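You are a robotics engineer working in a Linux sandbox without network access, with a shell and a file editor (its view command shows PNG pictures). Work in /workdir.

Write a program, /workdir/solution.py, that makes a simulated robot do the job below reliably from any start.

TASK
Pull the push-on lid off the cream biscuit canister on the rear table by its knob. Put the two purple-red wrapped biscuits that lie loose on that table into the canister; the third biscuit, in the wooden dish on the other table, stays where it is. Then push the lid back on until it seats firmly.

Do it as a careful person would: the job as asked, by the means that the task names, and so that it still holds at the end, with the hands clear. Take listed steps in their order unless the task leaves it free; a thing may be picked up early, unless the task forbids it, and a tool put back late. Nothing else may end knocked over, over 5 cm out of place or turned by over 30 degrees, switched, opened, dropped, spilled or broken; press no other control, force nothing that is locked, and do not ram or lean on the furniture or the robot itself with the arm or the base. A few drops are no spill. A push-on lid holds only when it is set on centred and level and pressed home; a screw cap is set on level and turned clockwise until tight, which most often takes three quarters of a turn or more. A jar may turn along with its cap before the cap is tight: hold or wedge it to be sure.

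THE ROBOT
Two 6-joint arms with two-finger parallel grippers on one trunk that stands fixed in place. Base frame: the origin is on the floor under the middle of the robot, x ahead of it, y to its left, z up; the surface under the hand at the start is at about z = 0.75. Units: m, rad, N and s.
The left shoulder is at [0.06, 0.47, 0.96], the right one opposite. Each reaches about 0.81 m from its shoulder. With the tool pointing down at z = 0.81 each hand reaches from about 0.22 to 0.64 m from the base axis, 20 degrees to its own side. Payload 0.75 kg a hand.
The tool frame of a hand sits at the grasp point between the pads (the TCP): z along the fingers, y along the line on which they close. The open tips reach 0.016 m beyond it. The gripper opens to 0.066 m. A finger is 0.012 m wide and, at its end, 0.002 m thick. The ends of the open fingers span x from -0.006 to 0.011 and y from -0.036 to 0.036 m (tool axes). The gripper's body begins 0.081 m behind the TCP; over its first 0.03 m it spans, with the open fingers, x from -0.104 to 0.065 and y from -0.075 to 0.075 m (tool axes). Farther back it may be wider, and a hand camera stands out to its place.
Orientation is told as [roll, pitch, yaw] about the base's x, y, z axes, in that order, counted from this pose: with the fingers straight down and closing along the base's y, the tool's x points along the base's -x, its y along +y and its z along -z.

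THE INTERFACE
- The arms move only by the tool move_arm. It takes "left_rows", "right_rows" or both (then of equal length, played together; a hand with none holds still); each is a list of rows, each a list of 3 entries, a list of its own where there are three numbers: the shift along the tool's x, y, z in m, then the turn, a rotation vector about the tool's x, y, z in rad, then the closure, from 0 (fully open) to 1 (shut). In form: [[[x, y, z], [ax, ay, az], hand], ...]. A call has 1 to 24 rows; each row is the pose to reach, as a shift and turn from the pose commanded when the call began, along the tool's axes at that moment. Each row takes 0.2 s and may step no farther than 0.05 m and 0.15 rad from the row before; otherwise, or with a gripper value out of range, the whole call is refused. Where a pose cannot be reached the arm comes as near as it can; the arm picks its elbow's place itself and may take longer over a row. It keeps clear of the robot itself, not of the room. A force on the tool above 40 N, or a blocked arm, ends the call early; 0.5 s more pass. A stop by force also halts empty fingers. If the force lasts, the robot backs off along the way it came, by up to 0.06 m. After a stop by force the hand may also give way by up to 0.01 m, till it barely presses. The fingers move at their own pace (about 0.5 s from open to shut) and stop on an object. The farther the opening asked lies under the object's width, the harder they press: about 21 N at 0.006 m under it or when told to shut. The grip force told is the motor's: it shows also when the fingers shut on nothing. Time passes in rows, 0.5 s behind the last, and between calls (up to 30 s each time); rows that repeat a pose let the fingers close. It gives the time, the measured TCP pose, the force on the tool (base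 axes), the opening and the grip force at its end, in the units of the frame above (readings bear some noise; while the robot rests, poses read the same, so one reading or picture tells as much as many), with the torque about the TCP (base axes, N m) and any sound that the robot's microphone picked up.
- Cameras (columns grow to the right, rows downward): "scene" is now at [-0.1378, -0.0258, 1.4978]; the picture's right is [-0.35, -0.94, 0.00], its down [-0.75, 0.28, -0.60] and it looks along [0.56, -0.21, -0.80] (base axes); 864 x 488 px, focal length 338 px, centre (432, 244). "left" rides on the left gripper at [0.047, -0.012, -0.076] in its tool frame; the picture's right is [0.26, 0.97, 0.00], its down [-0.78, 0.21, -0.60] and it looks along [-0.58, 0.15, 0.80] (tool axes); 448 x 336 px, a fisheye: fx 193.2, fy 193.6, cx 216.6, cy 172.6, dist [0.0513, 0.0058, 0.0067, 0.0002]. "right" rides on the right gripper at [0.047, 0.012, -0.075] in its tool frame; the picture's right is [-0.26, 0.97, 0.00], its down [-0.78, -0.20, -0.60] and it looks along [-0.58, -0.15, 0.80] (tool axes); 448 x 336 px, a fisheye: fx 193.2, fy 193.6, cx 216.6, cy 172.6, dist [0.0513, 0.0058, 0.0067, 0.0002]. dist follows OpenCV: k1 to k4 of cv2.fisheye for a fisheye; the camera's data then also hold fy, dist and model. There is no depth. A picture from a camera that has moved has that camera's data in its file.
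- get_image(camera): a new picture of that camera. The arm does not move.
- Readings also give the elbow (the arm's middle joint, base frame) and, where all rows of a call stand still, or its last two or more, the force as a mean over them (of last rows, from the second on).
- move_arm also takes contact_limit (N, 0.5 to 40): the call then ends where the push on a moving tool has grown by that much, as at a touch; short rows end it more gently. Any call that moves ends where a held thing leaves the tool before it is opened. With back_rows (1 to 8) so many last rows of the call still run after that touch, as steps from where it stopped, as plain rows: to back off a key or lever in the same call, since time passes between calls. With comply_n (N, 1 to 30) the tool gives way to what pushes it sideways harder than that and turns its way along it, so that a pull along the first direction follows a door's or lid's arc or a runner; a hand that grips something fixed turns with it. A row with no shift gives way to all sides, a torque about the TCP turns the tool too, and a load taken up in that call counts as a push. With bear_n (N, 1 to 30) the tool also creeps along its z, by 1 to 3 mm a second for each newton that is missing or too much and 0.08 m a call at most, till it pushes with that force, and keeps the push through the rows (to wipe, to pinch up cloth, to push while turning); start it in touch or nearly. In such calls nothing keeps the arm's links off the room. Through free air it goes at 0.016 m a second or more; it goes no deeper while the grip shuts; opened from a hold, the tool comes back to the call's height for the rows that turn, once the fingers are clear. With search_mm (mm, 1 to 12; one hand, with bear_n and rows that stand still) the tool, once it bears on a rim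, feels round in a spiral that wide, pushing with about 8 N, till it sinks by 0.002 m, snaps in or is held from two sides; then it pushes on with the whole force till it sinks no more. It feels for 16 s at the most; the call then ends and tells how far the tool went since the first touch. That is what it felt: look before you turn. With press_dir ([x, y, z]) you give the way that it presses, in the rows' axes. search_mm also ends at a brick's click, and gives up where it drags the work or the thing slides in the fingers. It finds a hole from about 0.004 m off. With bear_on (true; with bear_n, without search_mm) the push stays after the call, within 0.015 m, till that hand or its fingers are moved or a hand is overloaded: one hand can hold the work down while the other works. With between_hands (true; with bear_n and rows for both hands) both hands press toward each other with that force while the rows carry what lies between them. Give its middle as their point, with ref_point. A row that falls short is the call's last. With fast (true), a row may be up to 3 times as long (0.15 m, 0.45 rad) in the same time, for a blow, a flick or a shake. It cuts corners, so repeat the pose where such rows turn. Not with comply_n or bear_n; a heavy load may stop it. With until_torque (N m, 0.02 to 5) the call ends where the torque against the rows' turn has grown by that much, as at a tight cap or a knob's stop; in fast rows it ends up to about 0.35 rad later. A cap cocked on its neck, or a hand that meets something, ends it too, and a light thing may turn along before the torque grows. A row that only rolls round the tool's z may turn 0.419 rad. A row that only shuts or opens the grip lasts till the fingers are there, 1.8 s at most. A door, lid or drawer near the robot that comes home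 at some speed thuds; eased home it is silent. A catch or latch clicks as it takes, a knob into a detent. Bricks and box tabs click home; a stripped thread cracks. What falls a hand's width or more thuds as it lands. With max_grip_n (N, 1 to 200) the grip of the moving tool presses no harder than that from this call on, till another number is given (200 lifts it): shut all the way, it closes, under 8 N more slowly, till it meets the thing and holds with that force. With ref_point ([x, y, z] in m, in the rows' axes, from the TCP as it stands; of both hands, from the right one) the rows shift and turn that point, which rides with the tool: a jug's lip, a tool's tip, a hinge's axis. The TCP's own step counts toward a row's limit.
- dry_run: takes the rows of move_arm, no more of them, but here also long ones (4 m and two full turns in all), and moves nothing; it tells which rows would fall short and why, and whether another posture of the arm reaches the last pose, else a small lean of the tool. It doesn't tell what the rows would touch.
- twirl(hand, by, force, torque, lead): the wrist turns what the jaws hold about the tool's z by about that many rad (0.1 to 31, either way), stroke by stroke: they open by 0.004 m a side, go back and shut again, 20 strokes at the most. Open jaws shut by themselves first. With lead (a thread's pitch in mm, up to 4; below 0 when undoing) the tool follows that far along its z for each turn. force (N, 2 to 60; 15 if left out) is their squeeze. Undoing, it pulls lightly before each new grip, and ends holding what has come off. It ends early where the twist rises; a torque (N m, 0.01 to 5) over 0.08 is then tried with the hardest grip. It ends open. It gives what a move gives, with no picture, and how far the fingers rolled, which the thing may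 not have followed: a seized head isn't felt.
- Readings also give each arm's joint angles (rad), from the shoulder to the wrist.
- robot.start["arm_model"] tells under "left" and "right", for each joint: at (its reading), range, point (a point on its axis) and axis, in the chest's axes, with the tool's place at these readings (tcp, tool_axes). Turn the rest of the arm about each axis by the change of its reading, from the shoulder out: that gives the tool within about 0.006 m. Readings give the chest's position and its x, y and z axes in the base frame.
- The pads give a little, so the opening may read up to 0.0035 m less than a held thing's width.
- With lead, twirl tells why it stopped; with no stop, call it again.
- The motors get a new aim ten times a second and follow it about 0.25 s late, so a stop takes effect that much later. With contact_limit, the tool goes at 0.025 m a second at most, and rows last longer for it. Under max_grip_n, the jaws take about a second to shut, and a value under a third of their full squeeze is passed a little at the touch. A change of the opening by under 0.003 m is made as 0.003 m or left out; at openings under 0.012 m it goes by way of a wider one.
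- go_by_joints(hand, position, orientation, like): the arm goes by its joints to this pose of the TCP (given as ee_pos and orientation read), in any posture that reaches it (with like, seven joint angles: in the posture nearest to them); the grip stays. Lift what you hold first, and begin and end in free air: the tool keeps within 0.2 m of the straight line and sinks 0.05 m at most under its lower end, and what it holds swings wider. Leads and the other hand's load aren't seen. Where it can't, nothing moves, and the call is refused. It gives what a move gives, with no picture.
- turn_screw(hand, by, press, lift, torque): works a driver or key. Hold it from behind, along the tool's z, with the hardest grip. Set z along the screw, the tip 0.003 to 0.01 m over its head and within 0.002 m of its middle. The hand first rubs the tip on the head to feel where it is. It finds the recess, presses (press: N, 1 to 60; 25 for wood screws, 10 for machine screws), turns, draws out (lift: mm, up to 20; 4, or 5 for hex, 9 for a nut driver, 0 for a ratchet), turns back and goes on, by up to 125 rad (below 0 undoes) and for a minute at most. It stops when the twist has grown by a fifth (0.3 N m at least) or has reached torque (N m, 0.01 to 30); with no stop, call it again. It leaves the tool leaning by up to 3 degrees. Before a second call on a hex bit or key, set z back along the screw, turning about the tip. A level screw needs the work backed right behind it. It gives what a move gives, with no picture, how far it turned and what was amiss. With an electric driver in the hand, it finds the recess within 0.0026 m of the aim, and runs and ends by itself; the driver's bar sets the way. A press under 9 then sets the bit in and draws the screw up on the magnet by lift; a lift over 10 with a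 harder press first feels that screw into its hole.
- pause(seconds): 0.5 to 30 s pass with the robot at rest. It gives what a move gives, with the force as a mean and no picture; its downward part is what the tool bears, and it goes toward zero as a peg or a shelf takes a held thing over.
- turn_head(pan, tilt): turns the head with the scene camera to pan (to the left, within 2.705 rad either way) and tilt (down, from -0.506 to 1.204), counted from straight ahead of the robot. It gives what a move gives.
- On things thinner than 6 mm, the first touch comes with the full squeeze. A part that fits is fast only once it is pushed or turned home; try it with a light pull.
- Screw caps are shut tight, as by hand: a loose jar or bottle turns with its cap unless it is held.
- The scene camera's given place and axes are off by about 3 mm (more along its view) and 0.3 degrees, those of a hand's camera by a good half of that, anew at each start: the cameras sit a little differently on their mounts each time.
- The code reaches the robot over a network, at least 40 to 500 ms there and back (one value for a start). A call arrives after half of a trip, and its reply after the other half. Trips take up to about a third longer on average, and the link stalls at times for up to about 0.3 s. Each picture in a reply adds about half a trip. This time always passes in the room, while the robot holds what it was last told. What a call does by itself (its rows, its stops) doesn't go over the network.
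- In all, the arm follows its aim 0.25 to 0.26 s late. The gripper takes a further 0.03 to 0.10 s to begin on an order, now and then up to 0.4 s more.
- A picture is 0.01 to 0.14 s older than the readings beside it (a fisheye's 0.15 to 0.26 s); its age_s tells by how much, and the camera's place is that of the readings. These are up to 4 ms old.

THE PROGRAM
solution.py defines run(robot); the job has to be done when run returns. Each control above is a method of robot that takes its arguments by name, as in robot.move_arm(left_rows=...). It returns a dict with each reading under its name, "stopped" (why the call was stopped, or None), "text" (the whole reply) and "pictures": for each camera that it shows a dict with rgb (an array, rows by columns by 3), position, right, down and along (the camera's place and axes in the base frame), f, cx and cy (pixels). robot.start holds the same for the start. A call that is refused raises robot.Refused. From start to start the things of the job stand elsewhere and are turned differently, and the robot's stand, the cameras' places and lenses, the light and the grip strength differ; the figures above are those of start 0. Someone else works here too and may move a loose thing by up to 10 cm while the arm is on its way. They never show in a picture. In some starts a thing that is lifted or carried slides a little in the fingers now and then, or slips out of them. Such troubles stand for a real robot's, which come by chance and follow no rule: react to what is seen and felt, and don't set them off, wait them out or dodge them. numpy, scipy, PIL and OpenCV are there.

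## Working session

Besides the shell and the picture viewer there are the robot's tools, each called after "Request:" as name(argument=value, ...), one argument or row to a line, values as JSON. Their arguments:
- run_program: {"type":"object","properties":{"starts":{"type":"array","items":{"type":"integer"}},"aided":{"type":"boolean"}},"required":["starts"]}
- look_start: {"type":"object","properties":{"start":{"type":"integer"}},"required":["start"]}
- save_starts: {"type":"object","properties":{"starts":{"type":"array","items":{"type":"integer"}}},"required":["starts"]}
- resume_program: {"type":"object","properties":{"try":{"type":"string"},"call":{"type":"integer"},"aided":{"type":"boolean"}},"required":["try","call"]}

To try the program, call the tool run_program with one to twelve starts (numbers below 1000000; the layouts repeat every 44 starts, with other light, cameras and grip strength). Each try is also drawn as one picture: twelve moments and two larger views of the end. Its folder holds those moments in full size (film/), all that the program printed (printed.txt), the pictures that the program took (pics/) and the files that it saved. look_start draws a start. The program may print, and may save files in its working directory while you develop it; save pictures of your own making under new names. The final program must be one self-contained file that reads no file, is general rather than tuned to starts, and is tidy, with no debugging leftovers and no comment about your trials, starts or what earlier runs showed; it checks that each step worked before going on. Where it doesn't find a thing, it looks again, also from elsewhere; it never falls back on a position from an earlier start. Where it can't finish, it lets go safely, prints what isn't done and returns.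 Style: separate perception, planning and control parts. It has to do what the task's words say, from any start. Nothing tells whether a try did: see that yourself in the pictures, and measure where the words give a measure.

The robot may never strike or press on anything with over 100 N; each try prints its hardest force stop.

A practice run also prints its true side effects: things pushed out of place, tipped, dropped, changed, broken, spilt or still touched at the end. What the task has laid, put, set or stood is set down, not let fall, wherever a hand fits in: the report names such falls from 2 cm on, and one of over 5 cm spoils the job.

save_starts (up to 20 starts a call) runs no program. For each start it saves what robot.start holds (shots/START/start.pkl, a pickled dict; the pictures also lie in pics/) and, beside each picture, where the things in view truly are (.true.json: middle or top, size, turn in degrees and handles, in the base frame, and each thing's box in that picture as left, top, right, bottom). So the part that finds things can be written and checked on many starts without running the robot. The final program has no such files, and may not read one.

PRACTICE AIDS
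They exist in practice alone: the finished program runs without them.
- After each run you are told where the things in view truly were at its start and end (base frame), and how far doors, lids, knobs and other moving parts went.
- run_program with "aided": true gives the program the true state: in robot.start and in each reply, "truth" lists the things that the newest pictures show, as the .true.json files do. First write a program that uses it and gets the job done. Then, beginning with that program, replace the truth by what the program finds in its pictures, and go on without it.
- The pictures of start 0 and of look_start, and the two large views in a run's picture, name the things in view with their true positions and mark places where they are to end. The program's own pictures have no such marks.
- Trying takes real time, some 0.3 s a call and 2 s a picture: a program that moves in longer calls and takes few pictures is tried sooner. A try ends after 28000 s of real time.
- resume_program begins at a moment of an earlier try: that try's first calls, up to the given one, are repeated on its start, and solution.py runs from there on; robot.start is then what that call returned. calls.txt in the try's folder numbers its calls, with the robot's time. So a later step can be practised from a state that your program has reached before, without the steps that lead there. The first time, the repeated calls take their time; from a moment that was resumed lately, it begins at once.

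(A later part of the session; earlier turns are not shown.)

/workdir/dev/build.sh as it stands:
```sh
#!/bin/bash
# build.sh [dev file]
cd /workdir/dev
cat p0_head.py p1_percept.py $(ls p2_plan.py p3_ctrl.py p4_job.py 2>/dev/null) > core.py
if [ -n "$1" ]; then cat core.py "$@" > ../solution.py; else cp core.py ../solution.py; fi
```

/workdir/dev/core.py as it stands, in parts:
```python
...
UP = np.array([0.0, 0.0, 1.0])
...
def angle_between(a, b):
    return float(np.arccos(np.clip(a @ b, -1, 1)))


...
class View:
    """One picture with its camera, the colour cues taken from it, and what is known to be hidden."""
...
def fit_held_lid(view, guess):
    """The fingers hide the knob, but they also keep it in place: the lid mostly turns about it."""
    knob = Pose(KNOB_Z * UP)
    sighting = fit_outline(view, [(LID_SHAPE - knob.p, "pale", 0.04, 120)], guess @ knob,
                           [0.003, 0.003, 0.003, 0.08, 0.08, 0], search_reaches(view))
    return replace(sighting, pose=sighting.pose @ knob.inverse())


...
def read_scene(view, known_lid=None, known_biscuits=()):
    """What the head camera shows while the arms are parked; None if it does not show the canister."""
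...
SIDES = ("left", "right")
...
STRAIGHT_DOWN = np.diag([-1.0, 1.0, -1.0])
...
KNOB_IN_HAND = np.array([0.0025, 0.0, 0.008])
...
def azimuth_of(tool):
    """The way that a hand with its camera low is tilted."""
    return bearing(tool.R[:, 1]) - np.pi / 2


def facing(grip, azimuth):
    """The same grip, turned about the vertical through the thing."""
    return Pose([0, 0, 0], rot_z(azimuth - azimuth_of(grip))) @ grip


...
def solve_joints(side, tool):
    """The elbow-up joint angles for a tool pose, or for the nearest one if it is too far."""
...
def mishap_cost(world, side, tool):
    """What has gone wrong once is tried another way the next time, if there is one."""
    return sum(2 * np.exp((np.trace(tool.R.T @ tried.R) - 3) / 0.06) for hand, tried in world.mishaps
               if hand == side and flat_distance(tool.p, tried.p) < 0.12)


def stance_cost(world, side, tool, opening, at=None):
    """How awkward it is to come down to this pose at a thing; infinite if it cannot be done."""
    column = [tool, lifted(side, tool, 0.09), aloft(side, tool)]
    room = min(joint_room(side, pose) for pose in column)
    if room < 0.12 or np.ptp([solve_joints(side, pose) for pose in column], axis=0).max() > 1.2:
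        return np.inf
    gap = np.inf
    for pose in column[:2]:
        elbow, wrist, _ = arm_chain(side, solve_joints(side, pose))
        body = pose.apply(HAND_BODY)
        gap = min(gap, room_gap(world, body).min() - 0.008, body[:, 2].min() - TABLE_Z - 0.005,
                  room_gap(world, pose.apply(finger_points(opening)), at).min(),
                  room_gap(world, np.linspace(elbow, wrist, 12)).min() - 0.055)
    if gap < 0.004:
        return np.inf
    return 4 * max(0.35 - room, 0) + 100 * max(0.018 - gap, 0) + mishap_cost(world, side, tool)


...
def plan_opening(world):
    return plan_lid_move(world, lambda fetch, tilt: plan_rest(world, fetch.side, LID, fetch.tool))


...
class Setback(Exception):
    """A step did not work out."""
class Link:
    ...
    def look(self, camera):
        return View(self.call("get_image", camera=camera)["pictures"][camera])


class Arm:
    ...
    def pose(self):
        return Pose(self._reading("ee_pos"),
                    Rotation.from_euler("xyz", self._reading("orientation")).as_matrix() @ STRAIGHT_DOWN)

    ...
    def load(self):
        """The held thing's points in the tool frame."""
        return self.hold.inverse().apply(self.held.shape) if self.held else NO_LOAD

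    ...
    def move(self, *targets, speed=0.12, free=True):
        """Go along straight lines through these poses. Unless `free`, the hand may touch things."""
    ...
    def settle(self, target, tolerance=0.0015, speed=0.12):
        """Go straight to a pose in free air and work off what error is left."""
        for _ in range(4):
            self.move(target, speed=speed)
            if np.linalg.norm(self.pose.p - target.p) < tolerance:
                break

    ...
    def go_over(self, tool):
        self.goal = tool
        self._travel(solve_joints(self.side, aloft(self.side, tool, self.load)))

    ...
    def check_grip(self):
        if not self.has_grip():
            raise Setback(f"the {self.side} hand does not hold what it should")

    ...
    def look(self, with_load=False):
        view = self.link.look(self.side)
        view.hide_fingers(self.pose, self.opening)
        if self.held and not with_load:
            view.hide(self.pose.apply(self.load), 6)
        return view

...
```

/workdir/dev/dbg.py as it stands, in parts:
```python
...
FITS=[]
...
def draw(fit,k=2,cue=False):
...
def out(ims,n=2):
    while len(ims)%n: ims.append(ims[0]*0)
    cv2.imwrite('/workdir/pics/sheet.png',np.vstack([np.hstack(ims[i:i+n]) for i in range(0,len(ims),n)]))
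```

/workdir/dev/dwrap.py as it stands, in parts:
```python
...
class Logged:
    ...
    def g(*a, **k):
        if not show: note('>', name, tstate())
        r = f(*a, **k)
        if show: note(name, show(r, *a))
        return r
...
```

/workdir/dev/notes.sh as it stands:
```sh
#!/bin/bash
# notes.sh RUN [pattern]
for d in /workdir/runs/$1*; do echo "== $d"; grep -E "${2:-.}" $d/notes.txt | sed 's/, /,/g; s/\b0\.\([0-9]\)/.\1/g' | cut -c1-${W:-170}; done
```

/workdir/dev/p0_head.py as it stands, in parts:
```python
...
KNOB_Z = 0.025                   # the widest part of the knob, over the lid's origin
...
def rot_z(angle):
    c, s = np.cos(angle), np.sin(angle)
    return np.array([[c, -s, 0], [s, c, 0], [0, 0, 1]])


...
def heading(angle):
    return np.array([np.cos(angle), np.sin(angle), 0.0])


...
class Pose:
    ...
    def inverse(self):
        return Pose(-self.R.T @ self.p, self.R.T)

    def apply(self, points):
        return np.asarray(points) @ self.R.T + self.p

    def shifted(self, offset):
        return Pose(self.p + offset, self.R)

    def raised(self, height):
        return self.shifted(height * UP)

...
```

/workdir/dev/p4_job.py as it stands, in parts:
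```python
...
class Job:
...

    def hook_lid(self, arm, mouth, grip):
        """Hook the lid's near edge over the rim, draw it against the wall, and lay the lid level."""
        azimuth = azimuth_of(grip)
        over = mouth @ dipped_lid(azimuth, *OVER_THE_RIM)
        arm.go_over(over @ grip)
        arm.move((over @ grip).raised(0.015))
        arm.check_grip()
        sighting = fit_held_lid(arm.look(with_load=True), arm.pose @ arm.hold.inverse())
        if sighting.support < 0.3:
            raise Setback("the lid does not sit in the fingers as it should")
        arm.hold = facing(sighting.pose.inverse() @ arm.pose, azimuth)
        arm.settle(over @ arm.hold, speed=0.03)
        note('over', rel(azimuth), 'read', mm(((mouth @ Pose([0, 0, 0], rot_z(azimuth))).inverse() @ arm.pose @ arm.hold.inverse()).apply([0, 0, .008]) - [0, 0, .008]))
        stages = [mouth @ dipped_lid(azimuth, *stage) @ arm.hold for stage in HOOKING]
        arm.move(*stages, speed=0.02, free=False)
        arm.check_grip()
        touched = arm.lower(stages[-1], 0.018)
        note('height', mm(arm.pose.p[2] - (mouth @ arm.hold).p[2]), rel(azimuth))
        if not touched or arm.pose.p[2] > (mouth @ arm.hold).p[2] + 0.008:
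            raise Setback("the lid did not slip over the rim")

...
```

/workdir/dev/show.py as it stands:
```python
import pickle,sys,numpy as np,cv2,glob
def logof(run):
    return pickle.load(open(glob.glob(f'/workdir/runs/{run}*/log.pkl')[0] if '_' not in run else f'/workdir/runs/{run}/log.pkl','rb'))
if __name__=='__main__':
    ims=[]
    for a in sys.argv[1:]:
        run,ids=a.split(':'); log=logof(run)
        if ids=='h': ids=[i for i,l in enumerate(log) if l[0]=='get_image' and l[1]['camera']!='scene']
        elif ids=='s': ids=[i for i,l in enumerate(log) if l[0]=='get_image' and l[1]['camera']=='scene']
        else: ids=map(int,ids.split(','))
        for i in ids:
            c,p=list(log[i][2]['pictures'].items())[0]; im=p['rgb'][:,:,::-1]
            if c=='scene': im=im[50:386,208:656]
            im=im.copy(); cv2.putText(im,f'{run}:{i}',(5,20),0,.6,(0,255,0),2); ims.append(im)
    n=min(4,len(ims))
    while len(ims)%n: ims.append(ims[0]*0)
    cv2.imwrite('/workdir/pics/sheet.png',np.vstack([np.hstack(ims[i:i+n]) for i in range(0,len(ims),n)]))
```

```bash
cd /workdir/dev; cat > t_elb.py <<'E'
import pickle,sys,core
from core import *
np.set_printoptions(precision=2,suppress=True)
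D=pickle.load(open('survey.pkl','rb'))
def tl(g): return round(np.degrees(angle_between(g.tool.axis,-UP)))
for s in sorted(D):
    pic,th=D[s]
    W=read_scene(View(pic)); o=f'{s} {W.canister.p[:2]}'
    for side in SIDES:
        core.SIDES=(side,)
        m=plan_opening(W)
        if m:
            e=solve_joints(side,W.canister@m.fetch.tool)
            o+=f' | {side[0]}{tl(m.fetch)} el{e[2]:.2f} wr{e[4]:.2f} {m.leave.tool.p[:2]} c{m.fetch.cost:.1f}+{m.leave.cost:.1f}={m.cost:.1f}'
        else: o+=' | -'
    print(o)
E
python3 t_elb.py
```

```text
0 [0.33 0.03] | l23 el1.63 wr0.76 [0.56 0.29] c0.0+0.1=0.1 | r23 el1.32 wr0.89 [ 0.59 -0.4 ] c0.0+0.0=0.0
1 [0.35 0.03] | l23 el1.54 wr0.80 [0.62 0.26] c0.0+0.8=0.8 | r23 el1.30 wr0.89 [ 0.38 -0.43] c0.0+0.8=0.8
2 [ 0.43 -0.03] | l23 el0.96 wr1.04 [0.56 0.23] c0.0+0.1=0.1 | r23 el1.33 wr0.88 [ 0.5  -0.46] c0.0+0.7=0.7
3 [0.56 0.01] | l34 el0.85 wr0.86 [0.68 0.32] c0.1+1.1=1.3 | r46 el1.01 wr0.53 [ 0.44 -0.43] c0.0+0.8=1.0
4 [0.55 0.01] | l34 el0.89 wr0.84 [0.62 0.32] c0.0+0.8=0.9 | r46 el1.08 wr0.50 [ 0.53 -0.4 ] c0.0+0.6=0.8
5 [0.54 0.19] | l23 el1.40 wr0.85 [0.32 0.17] c0.0+1.0=1.0 | -
6 [0.42 0.16] | l23 el1.78 wr0.71 [0.32 0.26] c0.0+1.9=1.9 | r46 el0.71 wr0.68 [ 0.56 -0.43] c0.6+0.6=1.4
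7 [0.43 0.03] | l23 el1.30 wr0.89 [0.56 0.29] c0.0+0.0=0.0 | r23 el0.91 wr1.06 [ 0.53 -0.4 ] c0.0+0.4=0.4
8 [0.38 0.12] | l23 el1.80 wr0.70 [0.62 0.38] c0.0+0.2=0.2 | r46 el1.17 wr0.46 [ 0.53 -0.43] c0.0+0.6=0.8
9 [ 0.54 -0.13] | - | r23 el1.22 wr0.93 [ 0.41 -0.43] c0.0+0.8=0.8
10 [0.46 0.26] | l23 el1.90 wr0.67 [0.32 0.17] c0.0+2.2=2.2 | -
11 [0.47 0.03] | l23 el1.13 wr0.97 [0.62 0.29] c0.0+1.0=1.0 | r34 el1.11 wr0.74 [ 0.53 -0.43] c0.0+0.8=0.9
12 [ 0.62 -0.12] | - | r34 el0.94 wr0.81 [ 0.41 -0.04] c0.0+0.8=0.9
13 [0.41 0.  ] | l23 el1.26 wr0.91 [0.56 0.23] c0.0+0.3=0.3 | r23 el1.21 wr0.93 [ 0.62 -0.43] c0.0+0.1=0.1
14 [ 0.56 -0.18] | - | r23 el1.29 wr0.90 [ 0.56 -0.46] c0.0+0.6=0.6
15 [0.47 0.01] | l23 el1.02 wr1.02 [0.56 0.29] c0.0+0.0=0.0 | r23 el0.90 wr1.07 [ 0.53 -0.43] c0.0+0.4=0.4
16 [0.53 0.16] | l23 el1.37 wr0.86 [ 0.32 -0.01] c0.0+0.9=0.9 | -
17 [0.57 0.01] | l46 el1.08 wr0.50 [0.38 0.14] c0.0+0.7=0.9 | r46 el0.96 wr0.56 [ 0.56 -0.4 ] c0.1+0.6=0.9
18 [ 0.5  -0.13] | l57 el0.85 wr0.35 [0.44 0.21] c0.5+0.8=1.6 | r23 el1.38 wr0.86 [ 0.5 -0.4] c0.0+0.6=0.6
19 [ 0.56 -0.01] | l46 el1.03 wr0.52 [ 0.32 -0.01] c0.0+1.4=1.6 | r46 el1.15 wr0.47 [ 0.44 -0.43] c0.0+0.8=1.0
20 [ 0.48 -0.09] | l46 el0.99 wr0.55 [0.56 0.29] c0.0+0.7=0.9 | r23 el1.34 wr0.88 [ 0.56 -0.46] c0.0+0.2=0.2
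21 [ 0.52 -0.05] | l46 el1.03 wr0.53 [0.38 0.05] c0.0+2.0=2.2 | r23 el0.99 wr1.03 [ 0.59 -0.43] c0.0+0.0=0.0
22 [ 0.33 -0.03] | l23 el1.32 wr0.88 [0.56 0.26] c0.0+0.0=0.0 | r23 el1.60 wr0.77 [ 0.47 -0.46] c0.0+0.9=0.9
23 [0.5  0.08] | l23 el1.20 wr0.94 [0.32 0.2 ] c0.0+1.0=1.0 | r46 el0.97 wr0.55 [ 0.53 -0.43] c0.1+0.6=0.9
24 [ 0.48 -0.01] | l23 el0.84 wr1.09 [0.59 0.32] c0.1+0.0=0.1 | r23 el0.94 wr1.05 [ 0.59 -0.43] c0.0+0.0=0.0
25 [ 0.51 -0.05] | l46 el1.10 wr0.49 [0.53 0.2 ] c0.0+0.8=1.0 | r23 el1.01 wr1.02 [ 0.41 -0.43] c0.0+0.8=0.8
26 [ 0.55 -0.02] | l46 el1.04 wr0.52 [0.59 0.35] c0.0+0.8=1.0 | r34 el0.99 wr0.79 [ 0.41 -0.43] c0.0+0.8=0.9
27 [ 0.37 -0.01] | l23 el1.33 wr0.88 [0.56 0.29] c0.0+0.0=0.0 | r23 el1.39 wr0.86 [ 0.53 -0.4 ] c0.0+0.4=0.4
28 [0.48 0.1 ] | l23 el1.40 wr0.85 [0.65 0.32] c0.0+1.6=1.6 | r46 el0.87 wr0.60 [ 0.56 -0.43] c0.3+0.6=1.1
29 [0.56 0.09] | l23 el0.90 wr1.07 [0.38 0.11] c0.0+0.9=0.9 | r57 el0.74 wr0.40 [ 0.59 -0.4 ] c0.8+0.7=1.8
30 [0.51 0.07] | l23 el1.15 wr0.95 [0.59 0.35] c0.0+0.0=0.0 | r46 el0.95 wr0.56 [ 0.56 -0.43] c0.1+0.6=0.9
31 [0.49 0.05] | l23 el1.13 wr0.97 [0.32 0.02] c0.0+1.3=1.3 | r46 el1.16 wr0.46 [ 0.56 -0.43] c0.0+0.6=0.8
```

```bash
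cd /workdir/dev; cat > t_held.py <<'E'
from dbg import *
import glob,re,os
ims=[]
for d in sorted(sum([glob.glob(f'../runs/{r}*') for r in sys.argv[1].split(',')],[])):
    run=os.path.basename(d); log=logof(run)
    for line in open(d+'/notes.txt'):
        m=re.match(r'\s*(\d+) fit_held_lid \[(.*?)\] tilt\[(.*?)\].* d\[(.*?)\]',line)
        if not m: continue
        i=int(m[1]); v,tool,r=load(run,i,log); side=log[i][1]['camera']
        tilt=np.degrees(angle_between(tool.axis,-UP))
        # the grip, from the tool's pose when the fingers shut
        j=max(k for k in range(i) if log[k][0]=='move_arm' and 'max_grip_n' in log[k][1])
        rj=log[j][2]; tj=Pose(rj[side+'_ee_pos'],Rotation.from_euler('xyz',rj[side+'_orientation']).as_matrix()@STRAIGHT_DOWN)
        hold=Pose(KNOB_Z*UP-tj.R@KNOB_IN_HAND,tj.R)
        FITS.clear(); g=tool@hold.inverse(); s=fit_held_lid(v,g)
        az=azimuth_of(tool); a=rot_z(-az)
        print(run,i,'%.0f'%tilt,'sup %.2f'%s.support,'dknob',(a@(s.pose.apply(KNOB_Z*UP)-g.apply(KNOB_Z*UP))*1e3).round(1),'dtilt',np.degrees(a@(s.pose.axis-g.axis))[:2].round(1))
        ims.append(draw(FITS[0],1))
out(ims,4)
E
python3 t_held.py 021
```

```text
021_start10 134 31 sup 0.64 dknob [1.7 1.9 0.8] dtilt [-1.3 -2.3]
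021_start11 133 46 sup 0.62 dknob [-1.9 -1.1  0.1] dtilt [-2.  -3.7]
021_start12 167 44 sup 0.84 dknob [0.6 0.9 0.1] dtilt [-1.5  1.4]
021_start13 134 32 sup 0.57 dknob [ 0.1  3.3 -1.5] dtilt [-1.3  4.1]
021_start14 137 32 sup 0.67 dknob [ 0.3  0.3 -3.5] dtilt [0.6 4. ]
021_start15 133 32 sup 0.70 dknob [ 2.  -0.1  0.6] dtilt [-0.3  1.5]
021_start16 161 33 sup 0.72 dknob [5.2 4.5 4. ] dtilt [5.4 6. ]
021_start17 162 55 sup 0.85 dknob [ 0.5 -2.7  1.5] dtilt [-1.2  0.2]
021_start18 156 34 sup 0.70 dknob [ 1.2 -0.4 -0.5] dtilt [-1.5 -0.3]
021_start19 171 57 sup 0.69 dknob [ 1.5 -1.2 -0.6] dtilt [-1.  -7.2]
021_start20 147 33 sup 0.73 dknob [-1.5 -1.3  0.2] dtilt [-2.1  3.2]
021_start6 193 55 sup 0.64 dknob [-0.5  0.3 -1.5] dtilt [-1.6  1. ]
021_start6 247 68 sup 0.68 dknob [-1.6 -0.5 -0.2] dtilt [-0.8  1.4]
```

View /workdir/pics/sheet.png

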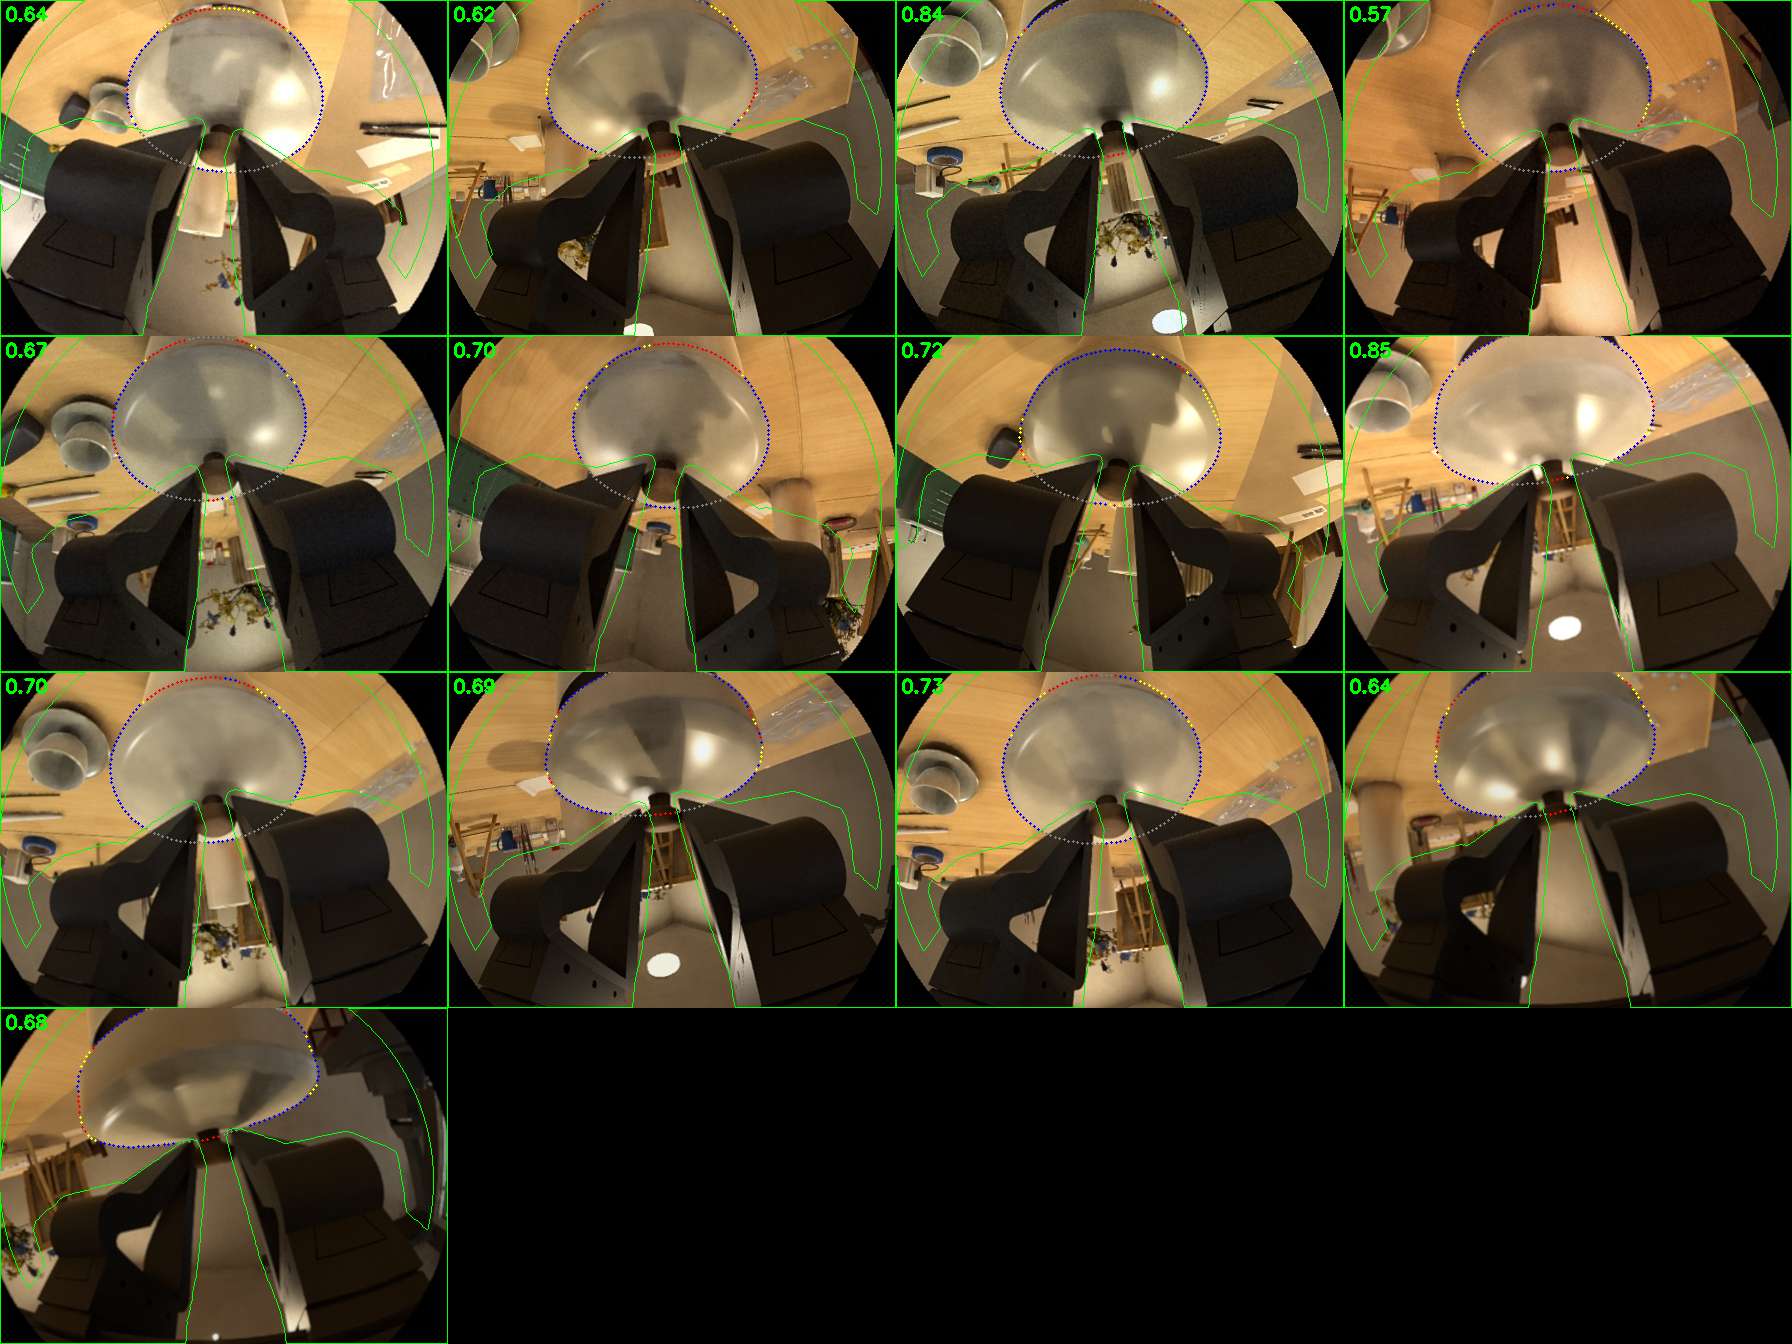

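```bash
cd /workdir/dev; python3 - <<'E'
def sub(f,a,b):
    s=open(f).read(); assert s.count(a)==1,(f,a,s.count(a)); open(f,'w').write(s.replace(a,b))
sub('p2_plan.py','''    return 4 * max(0.35 - room, 0) + 100 * max(0.018 - gap, 0) + mishap_cost(world, side, tool)
''','''    stretch = max(1.0 - solve_joints(side, tool)[2], 0)
    return 4 * max(0.35 - room, 0) + 4 * stretch + 100 * max(0.018 - gap, 0) + mishap_cost(world, side, tool)
''')
sub('p4_job.py','''        arm.go_over(over @ grip)
        arm.move((over @ grip).raised(0.015))
        arm.check_grip()
        sighting = fit_held_lid(arm.look(with_load=True), arm.pose @ arm.hold.inverse())
        if sighting.support < 0.3:
            raise Setback("the lid does not sit in the fingers as it should")
        arm.hold = facing(sighting.pose.inverse() @ arm.pose, azimuth)
        arm.settle(over @ arm.hold, speed=0.03)
''','''        arm.go_over((over @ grip).shifted(-0.08 * heading(azimuth)))
        self.measure_hold(arm, azimuth)
        arm.move((over @ arm.hold).raised(0.015))
        arm.settle(over @ arm.hold, speed=0.03)
''')
sub('p4_job.py','''    def hook_lid(self''','''    def measure_hold(self, arm, azimuth):
        """See how the lid sits in the fingers; short of the canister, its edge shows against the table."""
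        arm.check_grip()
        sighting = fit_held_lid(arm.look(with_load=True), arm.pose @ arm.hold.inverse())
        if sighting.support < 0.3:
            raise Setback("the lid does not sit in the fingers as it should")
        arm.hold = facing(sighting.pose.inverse() @ arm.pose, azimuth)

    def hook_lid(self''')
E
./build.sh dwrap.py
cat > t_moved.py <<'E'
import glob,os,sys,numpy as np
from show import logof
for d in sorted(sum([glob.glob(f'../runs/{r}*') for r in sys.argv[1].split(',')],[])):
    run=os.path.basename(d); log=logof(run); last={}
    for i,(n,k,r) in enumerate(log):
        if 'left_ee_pos' in r: ee=[np.array(r[s+'_ee_pos']) for s in('left','right')]
        now={}
        for t in r.get('truth',[]):
            if t['name'] in('lid','biscuit canister','wrapped biscuit') and t['centre'][0]<.9: now.setdefault(t['name'],[]).append(np.array(t['centre']))
        for name,ps in now.items():
            if name in last and len(last[name])==len(ps):
                for p in ps:
                    q=min(last[name],key=lambda q:np.linalg.norm(p-q))
                    if np.linalg.norm(p-q)>.006 and abs(p[2]-q[2])<.003 and min(np.linalg.norm(p-e) for e in ee)>.1: print(run,i,n,name,q,p)
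        last.update(now)
E
python3 t_moved.py 019,020,021
```

```text
(no output)
```

Request:
run_program(
  starts=[21,22,23,24,25,26,27,28,29,30,31,50],
  aided=true,
)

```text
start 21: the program ran to its end; ended at 259 s after 148 calls; force stops 0; side effects: none; picture: runs/022_start21/film.png
truly, at the start (base frame, m): biscuit canister middle [0.52, -0.052, 0.817], turned -37.0 degrees; wrapped biscuit middle [0.393, -0.176, 0.758], turned 174.0 degrees; wrapped biscuit middle [0.503, 0.15, 0.758], turned 172.0 degrees; lid middle [0.52, -0.052, 0.893], turned -37.0 degrees
truly, at the end (base frame, m): biscuit canister middle [0.519, -0.052, 0.817], turned -37.0 degrees; wrapped biscuit middle [0.519, -0.052, 0.769], turned 66.0 degrees; wrapped biscuit middle [0.533, -0.06, 0.791], turned 147.0 degrees; plastic wrapping film middle [0.558, 0.43, 0.754], its own corners [[0.72, 0.376, 0.758], [0.642, 0.579, 0.754], [0.404, 0.474, 0.762], [0.475, 0.321, 0.782]], 90% lying open
truly, parts that move: glasses case lid turns from 0 (shut) to 95 (open) degrees: -0 at the start, -0 to -0 on the way, -0 at the end
Done: both biscuits are in the canister, and the lid has snapped home.
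END unseen bis[0.519, -0.052, 0.817]t0 wra[0.519, -0.052, 0.769]t12 wra[0.533, -0.06, 0.791]t129 [[0.519, -0.052, 0.769], [0.533, -0.06, 0.791]]

start 22: the program ran to its end; ended at 369 s after 217 calls; force stops 0; side effects: none; picture: runs/022_start22/film.png
truly, at the start (base frame, m): biscuit canister middle [0.333, -0.033, 0.817], turned 81.0 degrees; wrapped biscuit middle [0.299, -0.299, 0.758], turned 49.0 degrees; wrapped biscuit middle [0.491, 0.002, 0.758], turned 27.0 degrees; lid middle [0.333, -0.033, 0.893], turned 81.0 degrees
truly, at the end (base frame, m): biscuit canister middle [0.333, -0.033, 0.817], turned 82.0 degrees; plastic wrapping film middle [0.458, 0.43, 0.754], its own corners [[0.62, 0.376, 0.758], [0.542, 0.579, 0.754], [0.304, 0.474, 0.762], [0.375, 0.321, 0.782]], 90% lying open; glasses case lid middle [0.583, -0.395, 0.779], turned to -0.0 degrees (shut 0.0, open 95.0)
truly, parts that move: glasses case lid turns from 0 (shut) to 95 (open) degrees: -0 at the start, -0 to -0 on the way, -0 at the end
Setback: the right hand does not hold what it should.
Done: both biscuits are in the canister, and the lid has snapped home.
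END unseen bis[0.333, -0.033, 0.817]t0 wra[0.333, -0.033, 0.789]t15 [[0.333, -0.033, 0.789]]

start 23: the program ran to its end; ended at 252 s after 147 calls; force stops 0; side effects: none; picture: runs/022_start23/film.png
truly, at the start (base frame, m): biscuit canister middle [0.496, 0.072, 0.817], turned 102.0 degrees; wrapped biscuit middle [0.389, -0.13, 0.758], turned -102.0 degrees; wrapped biscuit middle [0.546, 0.22, 0.758], turned -174.0 degrees; lid middle [0.496, 0.072, 0.893], turned 102.0 degrees; plastic wrapping film middle [0.458, 0.48, 0.754], its own corners [[0.619, 0.426, 0.758], [0.542, 0.63, 0.754], [0.304, 0.524, 0.762], [0.375, 0.371, 0.782]], 90% lying open
truly, at the end (base frame, m): biscuit canister middle [0.496, 0.073, 0.817], turned 103.0 degrees; wrapped biscuit middle [0.498, 0.07, 0.801], turned -121.0 degrees; wrapped biscuit middle [0.496, 0.072, 0.771], turned 4.0 degrees; plastic wrapping film middle [0.458, 0.48, 0.754], its own corners [[0.619, 0.426, 0.758], [0.542, 0.63, 0.754], [0.304, 0.524, 0.762], [0.375, 0.371, 0.782]], 90% lying open
truly, parts that move: glasses case lid turns from 0 (shut) to 95 (open) degrees: -0 at the start, -0 to -0 on the way, -0 at the end
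Done: both biscuits are in the canister, and the lid has snapped home.
END unseen bis[0.496, 0.073, 0.817]t0 wra[0.498, 0.07, 0.801]t155 wra[0.496, 0.072, 0.771]t13 [[0.498, 0.07, 0.801], [0.496, 0.072, 0.771]]

start 24: the program ran to its end; ended at 321 s after 177 calls; force stops 0; side effects: none; picture: runs/022_start24/film.png
truly, at the start (base frame, m): biscuit canister middle [0.478, -0.007, 0.817], turned 178.0 degrees; wrapped biscuit middle [0.322, -0.084, 0.758], turned 77.0 degrees; wrapped biscuit middle [0.426, 0.147, 0.758], turned 130.0 degrees; lid middle [0.478, -0.007, 0.893], turned 178.0 degrees
truly, at the end (base frame, m): biscuit canister middle [0.477, -0.008, 0.817], turned 176.0 degrees; wrapped biscuit middle [0.477, -0.008, 0.769], turned -107.0 degrees; wrapped biscuit middle [0.492, -0.014, 0.791], turned 154.0 degrees; plastic wrapping film middle [0.558, 0.53, 0.754], its own corners [[0.719, 0.476, 0.758], [0.642, 0.68, 0.754], [0.404, 0.574, 0.762], [0.475, 0.421, 0.782]], 90% lying open
truly, parts that move: glasses case lid turns from 0 (shut) to 95 (open) degrees: -0 at the start, -0 to -0 on the way, -0 at the end
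Done: both biscuits are in the canister, and the lid has snapped home.
END unseen bis[0.477, -0.008, 0.817]t0 wra[0.477, -0.008, 0.769]t12 wra[0.492, -0.014, 0.791]t129 [[0.477, -0.008, 0.769], [0.492, -0.014, 0.791]]

start 25: the program ran to its end; ended at 318 s after 173 calls; force stops 0; side effects: none; picture: runs/022_start25/film.png
truly, at the start (base frame, m): biscuit canister middle [0.499, -0.046, 0.817], turned -82.0 degrees; wrapped biscuit middle [0.291, -0.203, 0.758], turned 120.0 degrees; wrapped biscuit middle [0.321, 0.086, 0.758], turned -53.0 degrees; lid middle [0.499, -0.046, 0.893], turned -82.0 degrees; coffee cup middle [0.598, -0.241, 0.783], turned -55.0 degrees; glasses case lid middle [0.583, -0.385, 0.779], turned to -0.0 degrees (shut 0.0, open 95.0); saucer middle [0.591, -0.231, 0.76], turned 90.0 degrees; glasses case middle [0.583, -0.385, 0.759], turned 114.0 degrees
truly, at the end (base frame, m): biscuit canister middle [0.499, -0.046, 0.817], turned -83.0 degrees; wrapped biscuit middle [0.498, -0.045, 0.787], turned 73.0 degrees; plastic wrapping film middle [0.458, 0.43, 0.754], its own corners [[0.62, 0.376, 0.758], [0.542, 0.579, 0.754], [0.304, 0.474, 0.762], [0.375, 0.321, 0.782]], 90% lying open; glasses case lid middle [0.583, -0.385, 0.779], turned to -0.0 degrees (shut 0.0, open 95.0); glasses case middle [0.583, -0.385, 0.759], turned 114.0 degrees
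truly, parts that move: glasses case lid turns from 0 (shut) to 95 (open) degrees: -0 at the start, -0 to -0 on the way, -0 at the end
Done: both biscuits are in the canister, and the lid has snapped home.
END unseen bis[0.499, -0.046, 0.817]t0 wra[0.498, -0.045, 0.787]t14 [[0.498, -0.045, 0.787]]

start 26: the program ran to its end; ended at 253 s after 147 calls; force stops 0; side effects: none; picture: runs/022_start26/film.png
truly, at the start (base frame, m): biscuit canister middle [0.55, -0.023, 0.817], turned -157.0 degrees; wrapped biscuit middle [0.409, -0.15, 0.758], turned 95.0 degrees; wrapped biscuit middle [0.534, 0.119, 0.758], turned 74.0 degrees; lid middle [0.55, -0.023, 0.893], turned -157.0 degrees
truly, at the end (base frame, m): biscuit canister middle [0.553, -0.022, 0.817], turned -154.0 degrees; wrapped biscuit middle [0.553, -0.022, 0.769], turned -128.0 degrees; wrapped biscuit middle [0.564, -0.033, 0.792], turned 126.0 degrees; plastic wrapping film middle [0.458, 0.53, 0.754], its own corners [[0.62, 0.476, 0.758], [0.542, 0.679, 0.754], [0.304, 0.574, 0.762], [0.375, 0.421, 0.782]], 90% lying open; glasses case lid middle [0.583, -0.359, 0.779], turned to -0.0 degrees (shut 0.0, open 95.0)
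truly, parts that move: glasses case lid turns from 0 (shut) to 95 (open) degrees: -0 at the start, -0 to -0 on the way, -0 at the end
Done: both biscuits are in the canister, and the lid has snapped home.
END unseen bis[0.553, -0.022, 0.817]t0 wra[0.553, -0.022, 0.769]t12 wra[0.564, -0.033, 0.792]t130 [[0.553, -0.022, 0.769], [0.564, -0.033, 0.792]]

start 27: the program ran to its end; ended at 292 s after 178 calls; force stops 0; side effects: none; picture: runs/022_start27/film.png
truly, at the start (base frame, m): biscuit canister middle [0.374, -0.014, 0.817], turned -2.0 degrees; wrapped biscuit middle [0.329, -0.214, 0.758], turned -155.0 degrees; wrapped biscuit middle [0.384, 0.105, 0.758], turned 105.0 degrees; lid middle [0.374, -0.014, 0.893], turned -2.0 degrees
truly, at the end (base frame, m): biscuit canister middle [0.374, -0.014, 0.817], turned -2.0 degrees; plastic wrapping film middle [0.508, 0.48, 0.754], its own corners [[0.67, 0.426, 0.758], [0.592, 0.629, 0.754], [0.354, 0.524, 0.762], [0.425, 0.371, 0.782]], 90% lying open
truly, parts that move: glasses case lid turns from 0 (shut) to 95 (open) degrees: -0 at the start, -0 to -0 on the way, -0 at the end
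Done: both biscuits are in the canister, and the lid has snapped home.
END unseen bis[0.374, -0.014, 0.817]t0 wra[0.374, -0.014, 0.79]t18 wra[0.374, -0.014, 0.769]t12 [[0.374, -0.014, 0.79], [0.374, -0.014, 0.769]]

start 28: the program ran to its end; ended at 331 s after 191 calls; force stops 0; side effects: none; picture: runs/022_start28/film.png
truly, at the start (base frame, m): biscuit canister middle [0.472, 0.099, 0.817], turned -76.0 degrees; wrapped biscuit middle [0.447, -0.166, 0.758], turned -174.0 degrees; wrapped biscuit middle [0.517, 0.211, 0.758], turned 177.0 degrees; lid middle [0.472, 0.099, 0.893], turned -76.0 degrees
truly, at the end (base frame, m): biscuit canister middle [0.47, 0.1, 0.817], turned -77.0 degrees; plastic wrapping film middle [0.558, 0.48, 0.754], its own corners [[0.72, 0.426, 0.758], [0.642, 0.629, 0.754], [0.404, 0.524, 0.762], [0.475, 0.371, 0.782]], 90% lying open
truly, parts that move: glasses case lid turns from 0 (shut) to 95 (open) degrees: -0 at the start, -0 to -0 on the way, -0 at the end
Setback: the left arm was stopped (stopped in row 5 (left hand): the held thing left the tool; the commanded pose is now the measured one).
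Done: both biscuits are in the canister, and the lid has snapped home.
END unseen bis[0.47, 0.1, 0.817]t0 wra[0.471, 0.099, 0.77]t167 [[0.471, 0.099, 0.77]]

start 29: the program ran to its end; ended at 349 s after 209 calls; force stops 0; side effects: none; picture: runs/022_start29/film.png
truly, at the start (base frame, m): biscuit canister middle [0.564, 0.091, 0.817], turned -172.0 degrees; wrapped biscuit middle [0.493, -0.089, 0.758], turned -21.0 degrees; wrapped biscuit middle [0.605, 0.243, 0.758], turned 104.0 degrees; lid middle [0.564, 0.091, 0.893], turned -172.0 degrees
truly, at the end (base frame, m): biscuit canister middle [0.564, 0.091, 0.817], turned -173.0 degrees; plastic wrapping film middle [0.558, 0.43, 0.754], its own corners [[0.72, 0.376, 0.758], [0.642, 0.58, 0.754], [0.404, 0.474, 0.762], [0.475, 0.321, 0.782]], 90% lying open
truly, parts that move: glasses case lid turns from 0 (shut) to 95 (open) degrees: -0 at the start, -0 to -0 on the way, -0 at the end
Done: both biscuits are in the canister, and the lid has snapped home.
END unseen bis[0.564, 0.091, 0.817]t0 wra[0.564, 0.091, 0.771]t14 [[0.564, 0.091, 0.771]]

start 30: the program ran to its end; ended at 357 s after 212 calls; force stops 0; side effects: none; picture: runs/022_start30/film.png
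truly, at the start (base frame, m): biscuit canister middle [0.509, 0.073, 0.817], turned -179.0 degrees; wrapped biscuit middle [0.478, -0.174, 0.758], turned 28.0 degrees; wrapped biscuit middle [0.345, 0.218, 0.758], turned -19.0 degrees; lid middle [0.509, 0.073, 0.893], turned -179.0 degrees
truly, at the end (base frame, m): biscuit canister middle [0.508, 0.074, 0.817], turned -180.0 degrees; plastic wrapping film middle [0.508, 0.53, 0.754], its own corners [[0.669, 0.476, 0.758], [0.592, 0.68, 0.754], [0.354, 0.574, 0.762], [0.425, 0.421, 0.782]], 90% lying open
truly, parts that move: glasses case lid turns from 0 (shut) to 95 (open) degrees: -0 at the start, -0 to -0 on the way, -0 at the end
Done: both biscuits are in the canister, and the lid has snapped home.
END unseen bis[0.508, 0.074, 0.817]t0 wra[0.508, 0.074, 0.786]t13 [[0.508, 0.074, 0.786]]

start 31: the program ran to its end; ended at 365 s after 177 calls; force stops 0; side effects: none; picture: runs/022_start31/film.png
truly, at the start (base frame, m): biscuit canister middle [0.483, 0.051, 0.817], turned 19.0 degrees; wrapped biscuit middle [0.388, -0.171, 0.758], turned 142.0 degrees; wrapped biscuit middle [0.488, 0.188, 0.758], turned 86.0 degrees; lid middle [0.483, 0.051, 0.893], turned 19.0 degrees
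truly, at the end (base frame, m): biscuit canister middle [0.483, 0.052, 0.817], turned 19.0 degrees; wrapped biscuit middle [0.483, 0.052, 0.771], turned -113.0 degrees; wrapped biscuit middle [0.482, 0.056, 0.791], turned 176.0 degrees; plastic wrapping film middle [0.508, 0.43, 0.754], its own corners [[0.67, 0.376, 0.758], [0.592, 0.579, 0.754], [0.354, 0.474, 0.762], [0.425, 0.321, 0.782]], 90% lying open
truly, parts that move: glasses case lid turns from 0 (shut) to 95 (open) degrees: -0 at the start, -0 to -0 on the way, -0 at the end
Done: both biscuits are in the canister, and the lid has snapped home.
END unseen bis[0.483, 0.052, 0.817]t0 wra[0.483, 0.052, 0.771]t166 wra[0.482, 0.056, 0.791]t24 [[0.483, 0.052, 0.771], [0.482, 0.056, 0.791]]

start 50: the program ran to its end; ended at 370 s after 213 calls; force stops 0; side effects: none; picture: runs/022_start50/film.png
truly, at the start (base frame, m): biscuit canister middle [0.428, 0.155, 0.817], turned -175.0 degrees; wrapped biscuit middle [0.369, -0.053, 0.758], turned 54.0 degrees; wrapped biscuit middle [0.608, 0.282, 0.758], turned -31.0 degrees; lid middle [0.428, 0.155, 0.893], turned -175.0 degrees
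truly, at the end (base frame, m): biscuit canister middle [0.427, 0.156, 0.817], turned -175.0 degrees; wrapped biscuit middle [0.427, 0.156, 0.787], turned 178.0 degrees; wrapped biscuit middle [0.427, 0.156, 0.771], turned -168.0 degrees; lid middle [0.427, 0.156, 0.893], turned -176.0 degrees; plastic wrapping film middle [0.508, 0.48, 0.754], its own corners [[0.67, 0.426, 0.758], [0.592, 0.629, 0.754], [0.354, 0.524, 0.762], [0.425, 0.371, 0.782]], 90% lying open
truly, parts that move: glasses case lid turns from 0 (shut) to 95 (open) degrees: -0 at the start, -0 to -0 on the way, -0 at the end
Done: both biscuits are in the canister, and the lid has snapped home.
END lid[0. 0. 0.] t0 can[0.427, 0.156, 0.817] t0 [[0.427, 0.156, 0.787], [0.427, 0.156, 0.771]]
```

```bash
cd /workdir/dev; W=200 ./notes.sh 022 ' over |height|SETB|held_lid' | cut -c1-140; python3 t_moved.py 022; W=250 ./notes.sh 022_start28 | grep -B6 -A8 SETB | cut -c1-200; W=250 ./notes.sh 021_start19 | grep -B4 -A3 SETB | cut -c1-200
```

```text
== /workdir/runs/022_start21
132 fit_held_lid [ .4523 -.1131  .9673] tilt[-6.6 -3.9] yaw39 sup0.77 seen0.62 d[-.3  .4  .6] .9
134 over lid[-12.   0.  33.] t9 can[.52,-.052,.817] t0 read [-10.9  -.4  31.4]
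140 height -.4 lid[ 0.  0. -1.] t0 can[.52,-.052,.818] t0
== /workdir/runs/022_start22
109 SETBACK the right hand does not hold what it should
201 fit_held_lid [.2808 .0391 .9695] tilt[-5.5  9.2] yaw-39 sup0.99 seen0.73 d[-2.1 -1.6  .7] .5
203 over lid[-13.  -2.  30.] t8 can[.333,-.033,.817] t0 read [-11.5  -.5  30.6]
209 height -.3 lid[ 0.  0. -1.] t0 can[.333,-.034,.818] t0
== /workdir/runs/022_start23
131 fit_held_lid [ .4412 -.005   .9682] tilt[-5.6 -8.9] yaw68 sup0.59 seen0.66 d[-.8  1.2  1. ] 1.8
133 over lid[-11.  -0.  30.] t7 can[.496,.072,.817] t0 read [-10.6  -.1  31.3]
139 height 1.9 lid[ 1.  1. -1.] t1 can[.497,.073,.818] t1
== /workdir/runs/022_start24
161 fit_held_lid [ .4118 -.0708  .9676] tilt[-4.2 -9.2] yaw44 sup0.88 seen0.70 d[-1.3  .9 -1. ] 3.9
163 over lid[-11.   1.  32.] t8 can[.475,-.007,.817] t0 read [-10.7   .4  31.3]
169 height -1.3 lid[ 1. -0. -1.] t0 can[.475,-.007,.818] t0
== /workdir/runs/022_start25
157 fit_held_lid [ .4306 -.1011  .9705] tilt[-8.6 -7. ] yaw84 sup0.77 seen0.68 d[ .2 -.6 -.4] .6
159 over lid[-14.  -0.  30.] t9 can[.499,-.046,.817] t0 read [-10.9  -.2  31. ]
165 height -1.1 lid[0. 0. 0.] t0 can[.499,-.046,.817] t0
== /workdir/runs/022_start26
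131 fit_held_lid [ .4871 -.0848  .9691] tilt[-6.8 -7.8] yaw80 sup0.77 seen0.65 d[.6 .9 1. ] .2
133 over lid[-12.   2.  30.] t9 can[.552,-.023,.817] t0 read [-10.7   .3  31.4]
139 height .6 lid[ 0.  0. -1.] t0 can[.553,-.022,.818] t0
== /workdir/runs/022_start27
161 fit_held_lid [.3248 .0642 .9693] tilt[-4.7  9.5] yaw-37 sup0.96 seen0.75 d[1.5 2.2 .4] .6
164 over lid[-14.  -0.  31.] t9 can[.374,-.014,.817] t0 read [-11.3   .2  30.8]
170 height -.1 lid[ 0.  0. -1.] t0 can[.374,-.014,.818] t0
== /workdir/runs/022_start28
112 SETBACK the left arm was stopped (stopped in row 5 (left hand): the held thing left the tool; the commanded pose is now the measured one
174 fit_held_lid [.406 .158 .969] tilt[-5.7  8.2] yaw-50 sup0.74 seen0.67 d[1.1 .1 .1] .6
176 over lid[-14.  -1.  31.] t8 can[.471,.1,.817] t0 read [-11.6  -1.5  30.3]
183 height -1.1 lid[-1.  1. -1.] t0 can[.471,.099,.818] t0
== /workdir/runs/022_start29
190 fit_held_lid [.4914 .1499 .97  ] tilt[-7.   6.8] yaw12 sup0.83 seen0.73 d[.5 1.3 .3] .6
195 over lid[-12.   1.  34.] t9 can[.564,.091,.817] t0 read [-10.8   .8  32.5]
201 height .2 lid[1. 1. 1.] t0 can[.564,.091,.817] t0
== /workdir/runs/022_start30
195 fit_held_lid [.4481 .1362 .9646] tilt[-8.1  1.8] yaw-30 sup0.93 seen0.74 d[1.4 .8 .4] .7
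198 over lid[-14.  -2.  32.] t9 can[.509,.074,.817] t0 read [-11.3  -.4  30.2]
204 height -.3 lid[ 0.  0. -1.] t1 can[.508,.074,.818] t0
== /workdir/runs/022_start31
160 fit_held_lid [ .4251 -.0135  .9729] tilt[-7.5 -6.3] yaw70 sup0.72 seen0.69 d[-.4  1.9  2. ] .4
163 over lid[-13.   1.  29.] t8 can[.483,.052,.817] t0 read [-11.1  -.6  30.6]
169 height 2.1 lid[0. 0. 1.] t0 can[.483,.052,.817] t0
== /workdir/runs/022_start50
192 fit_held_lid [.3849 .0722 .9689] tilt[-4.5 -7.8] yaw100 sup0.75 seen0.73 d[.8 .6 3.2] .5
197 over lid[-13.   3.  28.] t8 can[.428,.156,.817] t0 read [-12.4  -1.4  28.9]
203 height .4 lid[ 1.  0. -1.] t1 can[.428,.156,.818] t0
100 > pick_biscuit bis[.472,.1,.817]t0 wra[.472,.099,.771]t166 wra[.376,.228,.758]t0
105 find_biscuits H [.377  .2267 .7593] tilt[3.1 1.7] yaw18 sup1.00 seen1.00
107 find_biscuits H [.378  .23   .7601] tilt[-1.4  .1] yaw18 sup0.84 seen1.00
110 grip .0332 bis[.472,.1,.817]t0 lid[.647,.32,.772]t0 wra[.472,.099,.771]t166 wra[.378,.225,.758]t0
111 > insert bis[.472,.1,.817]t0 lid[.647,.32,.772]t0 wra[.472,.099,.771]t166 wra[.377,.224,.787]t0
112 move_arm stopped: stopped in row 5 (left hand): the held thing left the tool; the commanded pose is now the measured one heard: None
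112 SETBACK the left arm was stopped (stopped in row 5 (left hand): the held thing left the tool; the commanded pose is now the measured one)
113 > survey bis[.472,.1,.817]t0 lid[.647,.32,.772]t0 wra[.472,.099,.771]t166 wra[.35,.219,.758]t0
117 find_mouth S [.4798 .1057 .885 ] tilt[0. 0.] yaw0 sup1.00 seen1.00
117 find_lid S [.6554 .3282 .764 ] tilt[0. 0.] yaw0 sup1.00 seen1.00
117 find_biscuits S [.3572 .2259 .758 ] tilt[0. 0.] yaw23 sup1.00 seen1.00
117 > pick_biscuit bis[.472,.1,.817]t0 wra[.472,.099,.771]t166 wra[.35,.219,.758]t0
122 find_biscuits H [.352  .2182 .7594] tilt[2.8 2.6] yaw27 sup1.00 seen1.00
124 find_biscuits H [.3527 .2223 .758 ] tilt[3.  2.9] yaw27 sup0.91 seen1.00
127 grip .0332 bis[.472,.1,.817]t0 lid[.647,.32,.772]t0 wra[.472,.099,.771]t166 wra[.35,.218,.758]t0
 41 find_biscuits H [.476  .1245 .7629] tilt[ 2.  -1.9] yaw2 sup1.00 seen1.00
 43 find_biscuits H [.4734 .1196 .762 ] tilt[ 2.8 -.9] yaw1 sup0.80 seen1.00
 46 grip .0332 bis[.551,-.011,.817]t0 lid[.449,-.436,.772]t0 wra[.48,-.186,.758]t0 wra[.476,.132,.758]t0
 47 move_arm stopped: stopped in row 6 (left hand): the held thing left the tool; the commanded pose is now the measured one heard: None
 47 SETBACK the left hand does not hold what it should
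 48 > survey bis[.551,-.011,.817]t0 lid[.449,-.436,.772]t0 wra[.48,-.186,.758]t0 wra[.471,.132,.758]t0
 52 find_mouth S [ .5571 -.0106  .885 ] tilt[0. 0.] yaw0 sup1.00 seen1.00
 52 find_lid S [ .4534 -.4389  .764 ] tilt[0. 0.] yaw0 sup0.95 seen1.00
--
 59 find_biscuits H [ .4757 -.1776  .7583] tilt[ .6 -5.2] yaw118 sup0.84 seen1.00
 65 grip .0332 bis[.551,-.011,.817]t0 lid[.449,-.436,.772]t0 wra[.481,-.186,.758]t0 wra[.471,.132,.758]t0
 66 > insert bis[.551,-.011,.817]t0 lid[.449,-.436,.772]t0 wra[.48,-.186,.785]t0 wra[.471,.132,.758]t0
 67 move_arm stopped: stopped in row 5 (right hand): the held thing left the tool; the commanded pose is now the measured one heard: None
 67 SETBACK the right arm was stopped (stopped in row 5 (right hand): the held thing left the tool; the commanded pose is now the measured one)
 68 > survey bis[.551,-.011,.817]t0 lid[.449,-.436,.772]t0 wra[.451,-.145,.758]t0 wra[.471,.132,.758]t0
 72 find_mouth S [ .557  -.0106  .885 ] tilt[0. 0.] yaw0 sup1.00 seen1.00
 72 find_lid S [ .4534 -.4385  .764 ] tilt[0. 0.] yaw0 sup0.97 seen1.00
```

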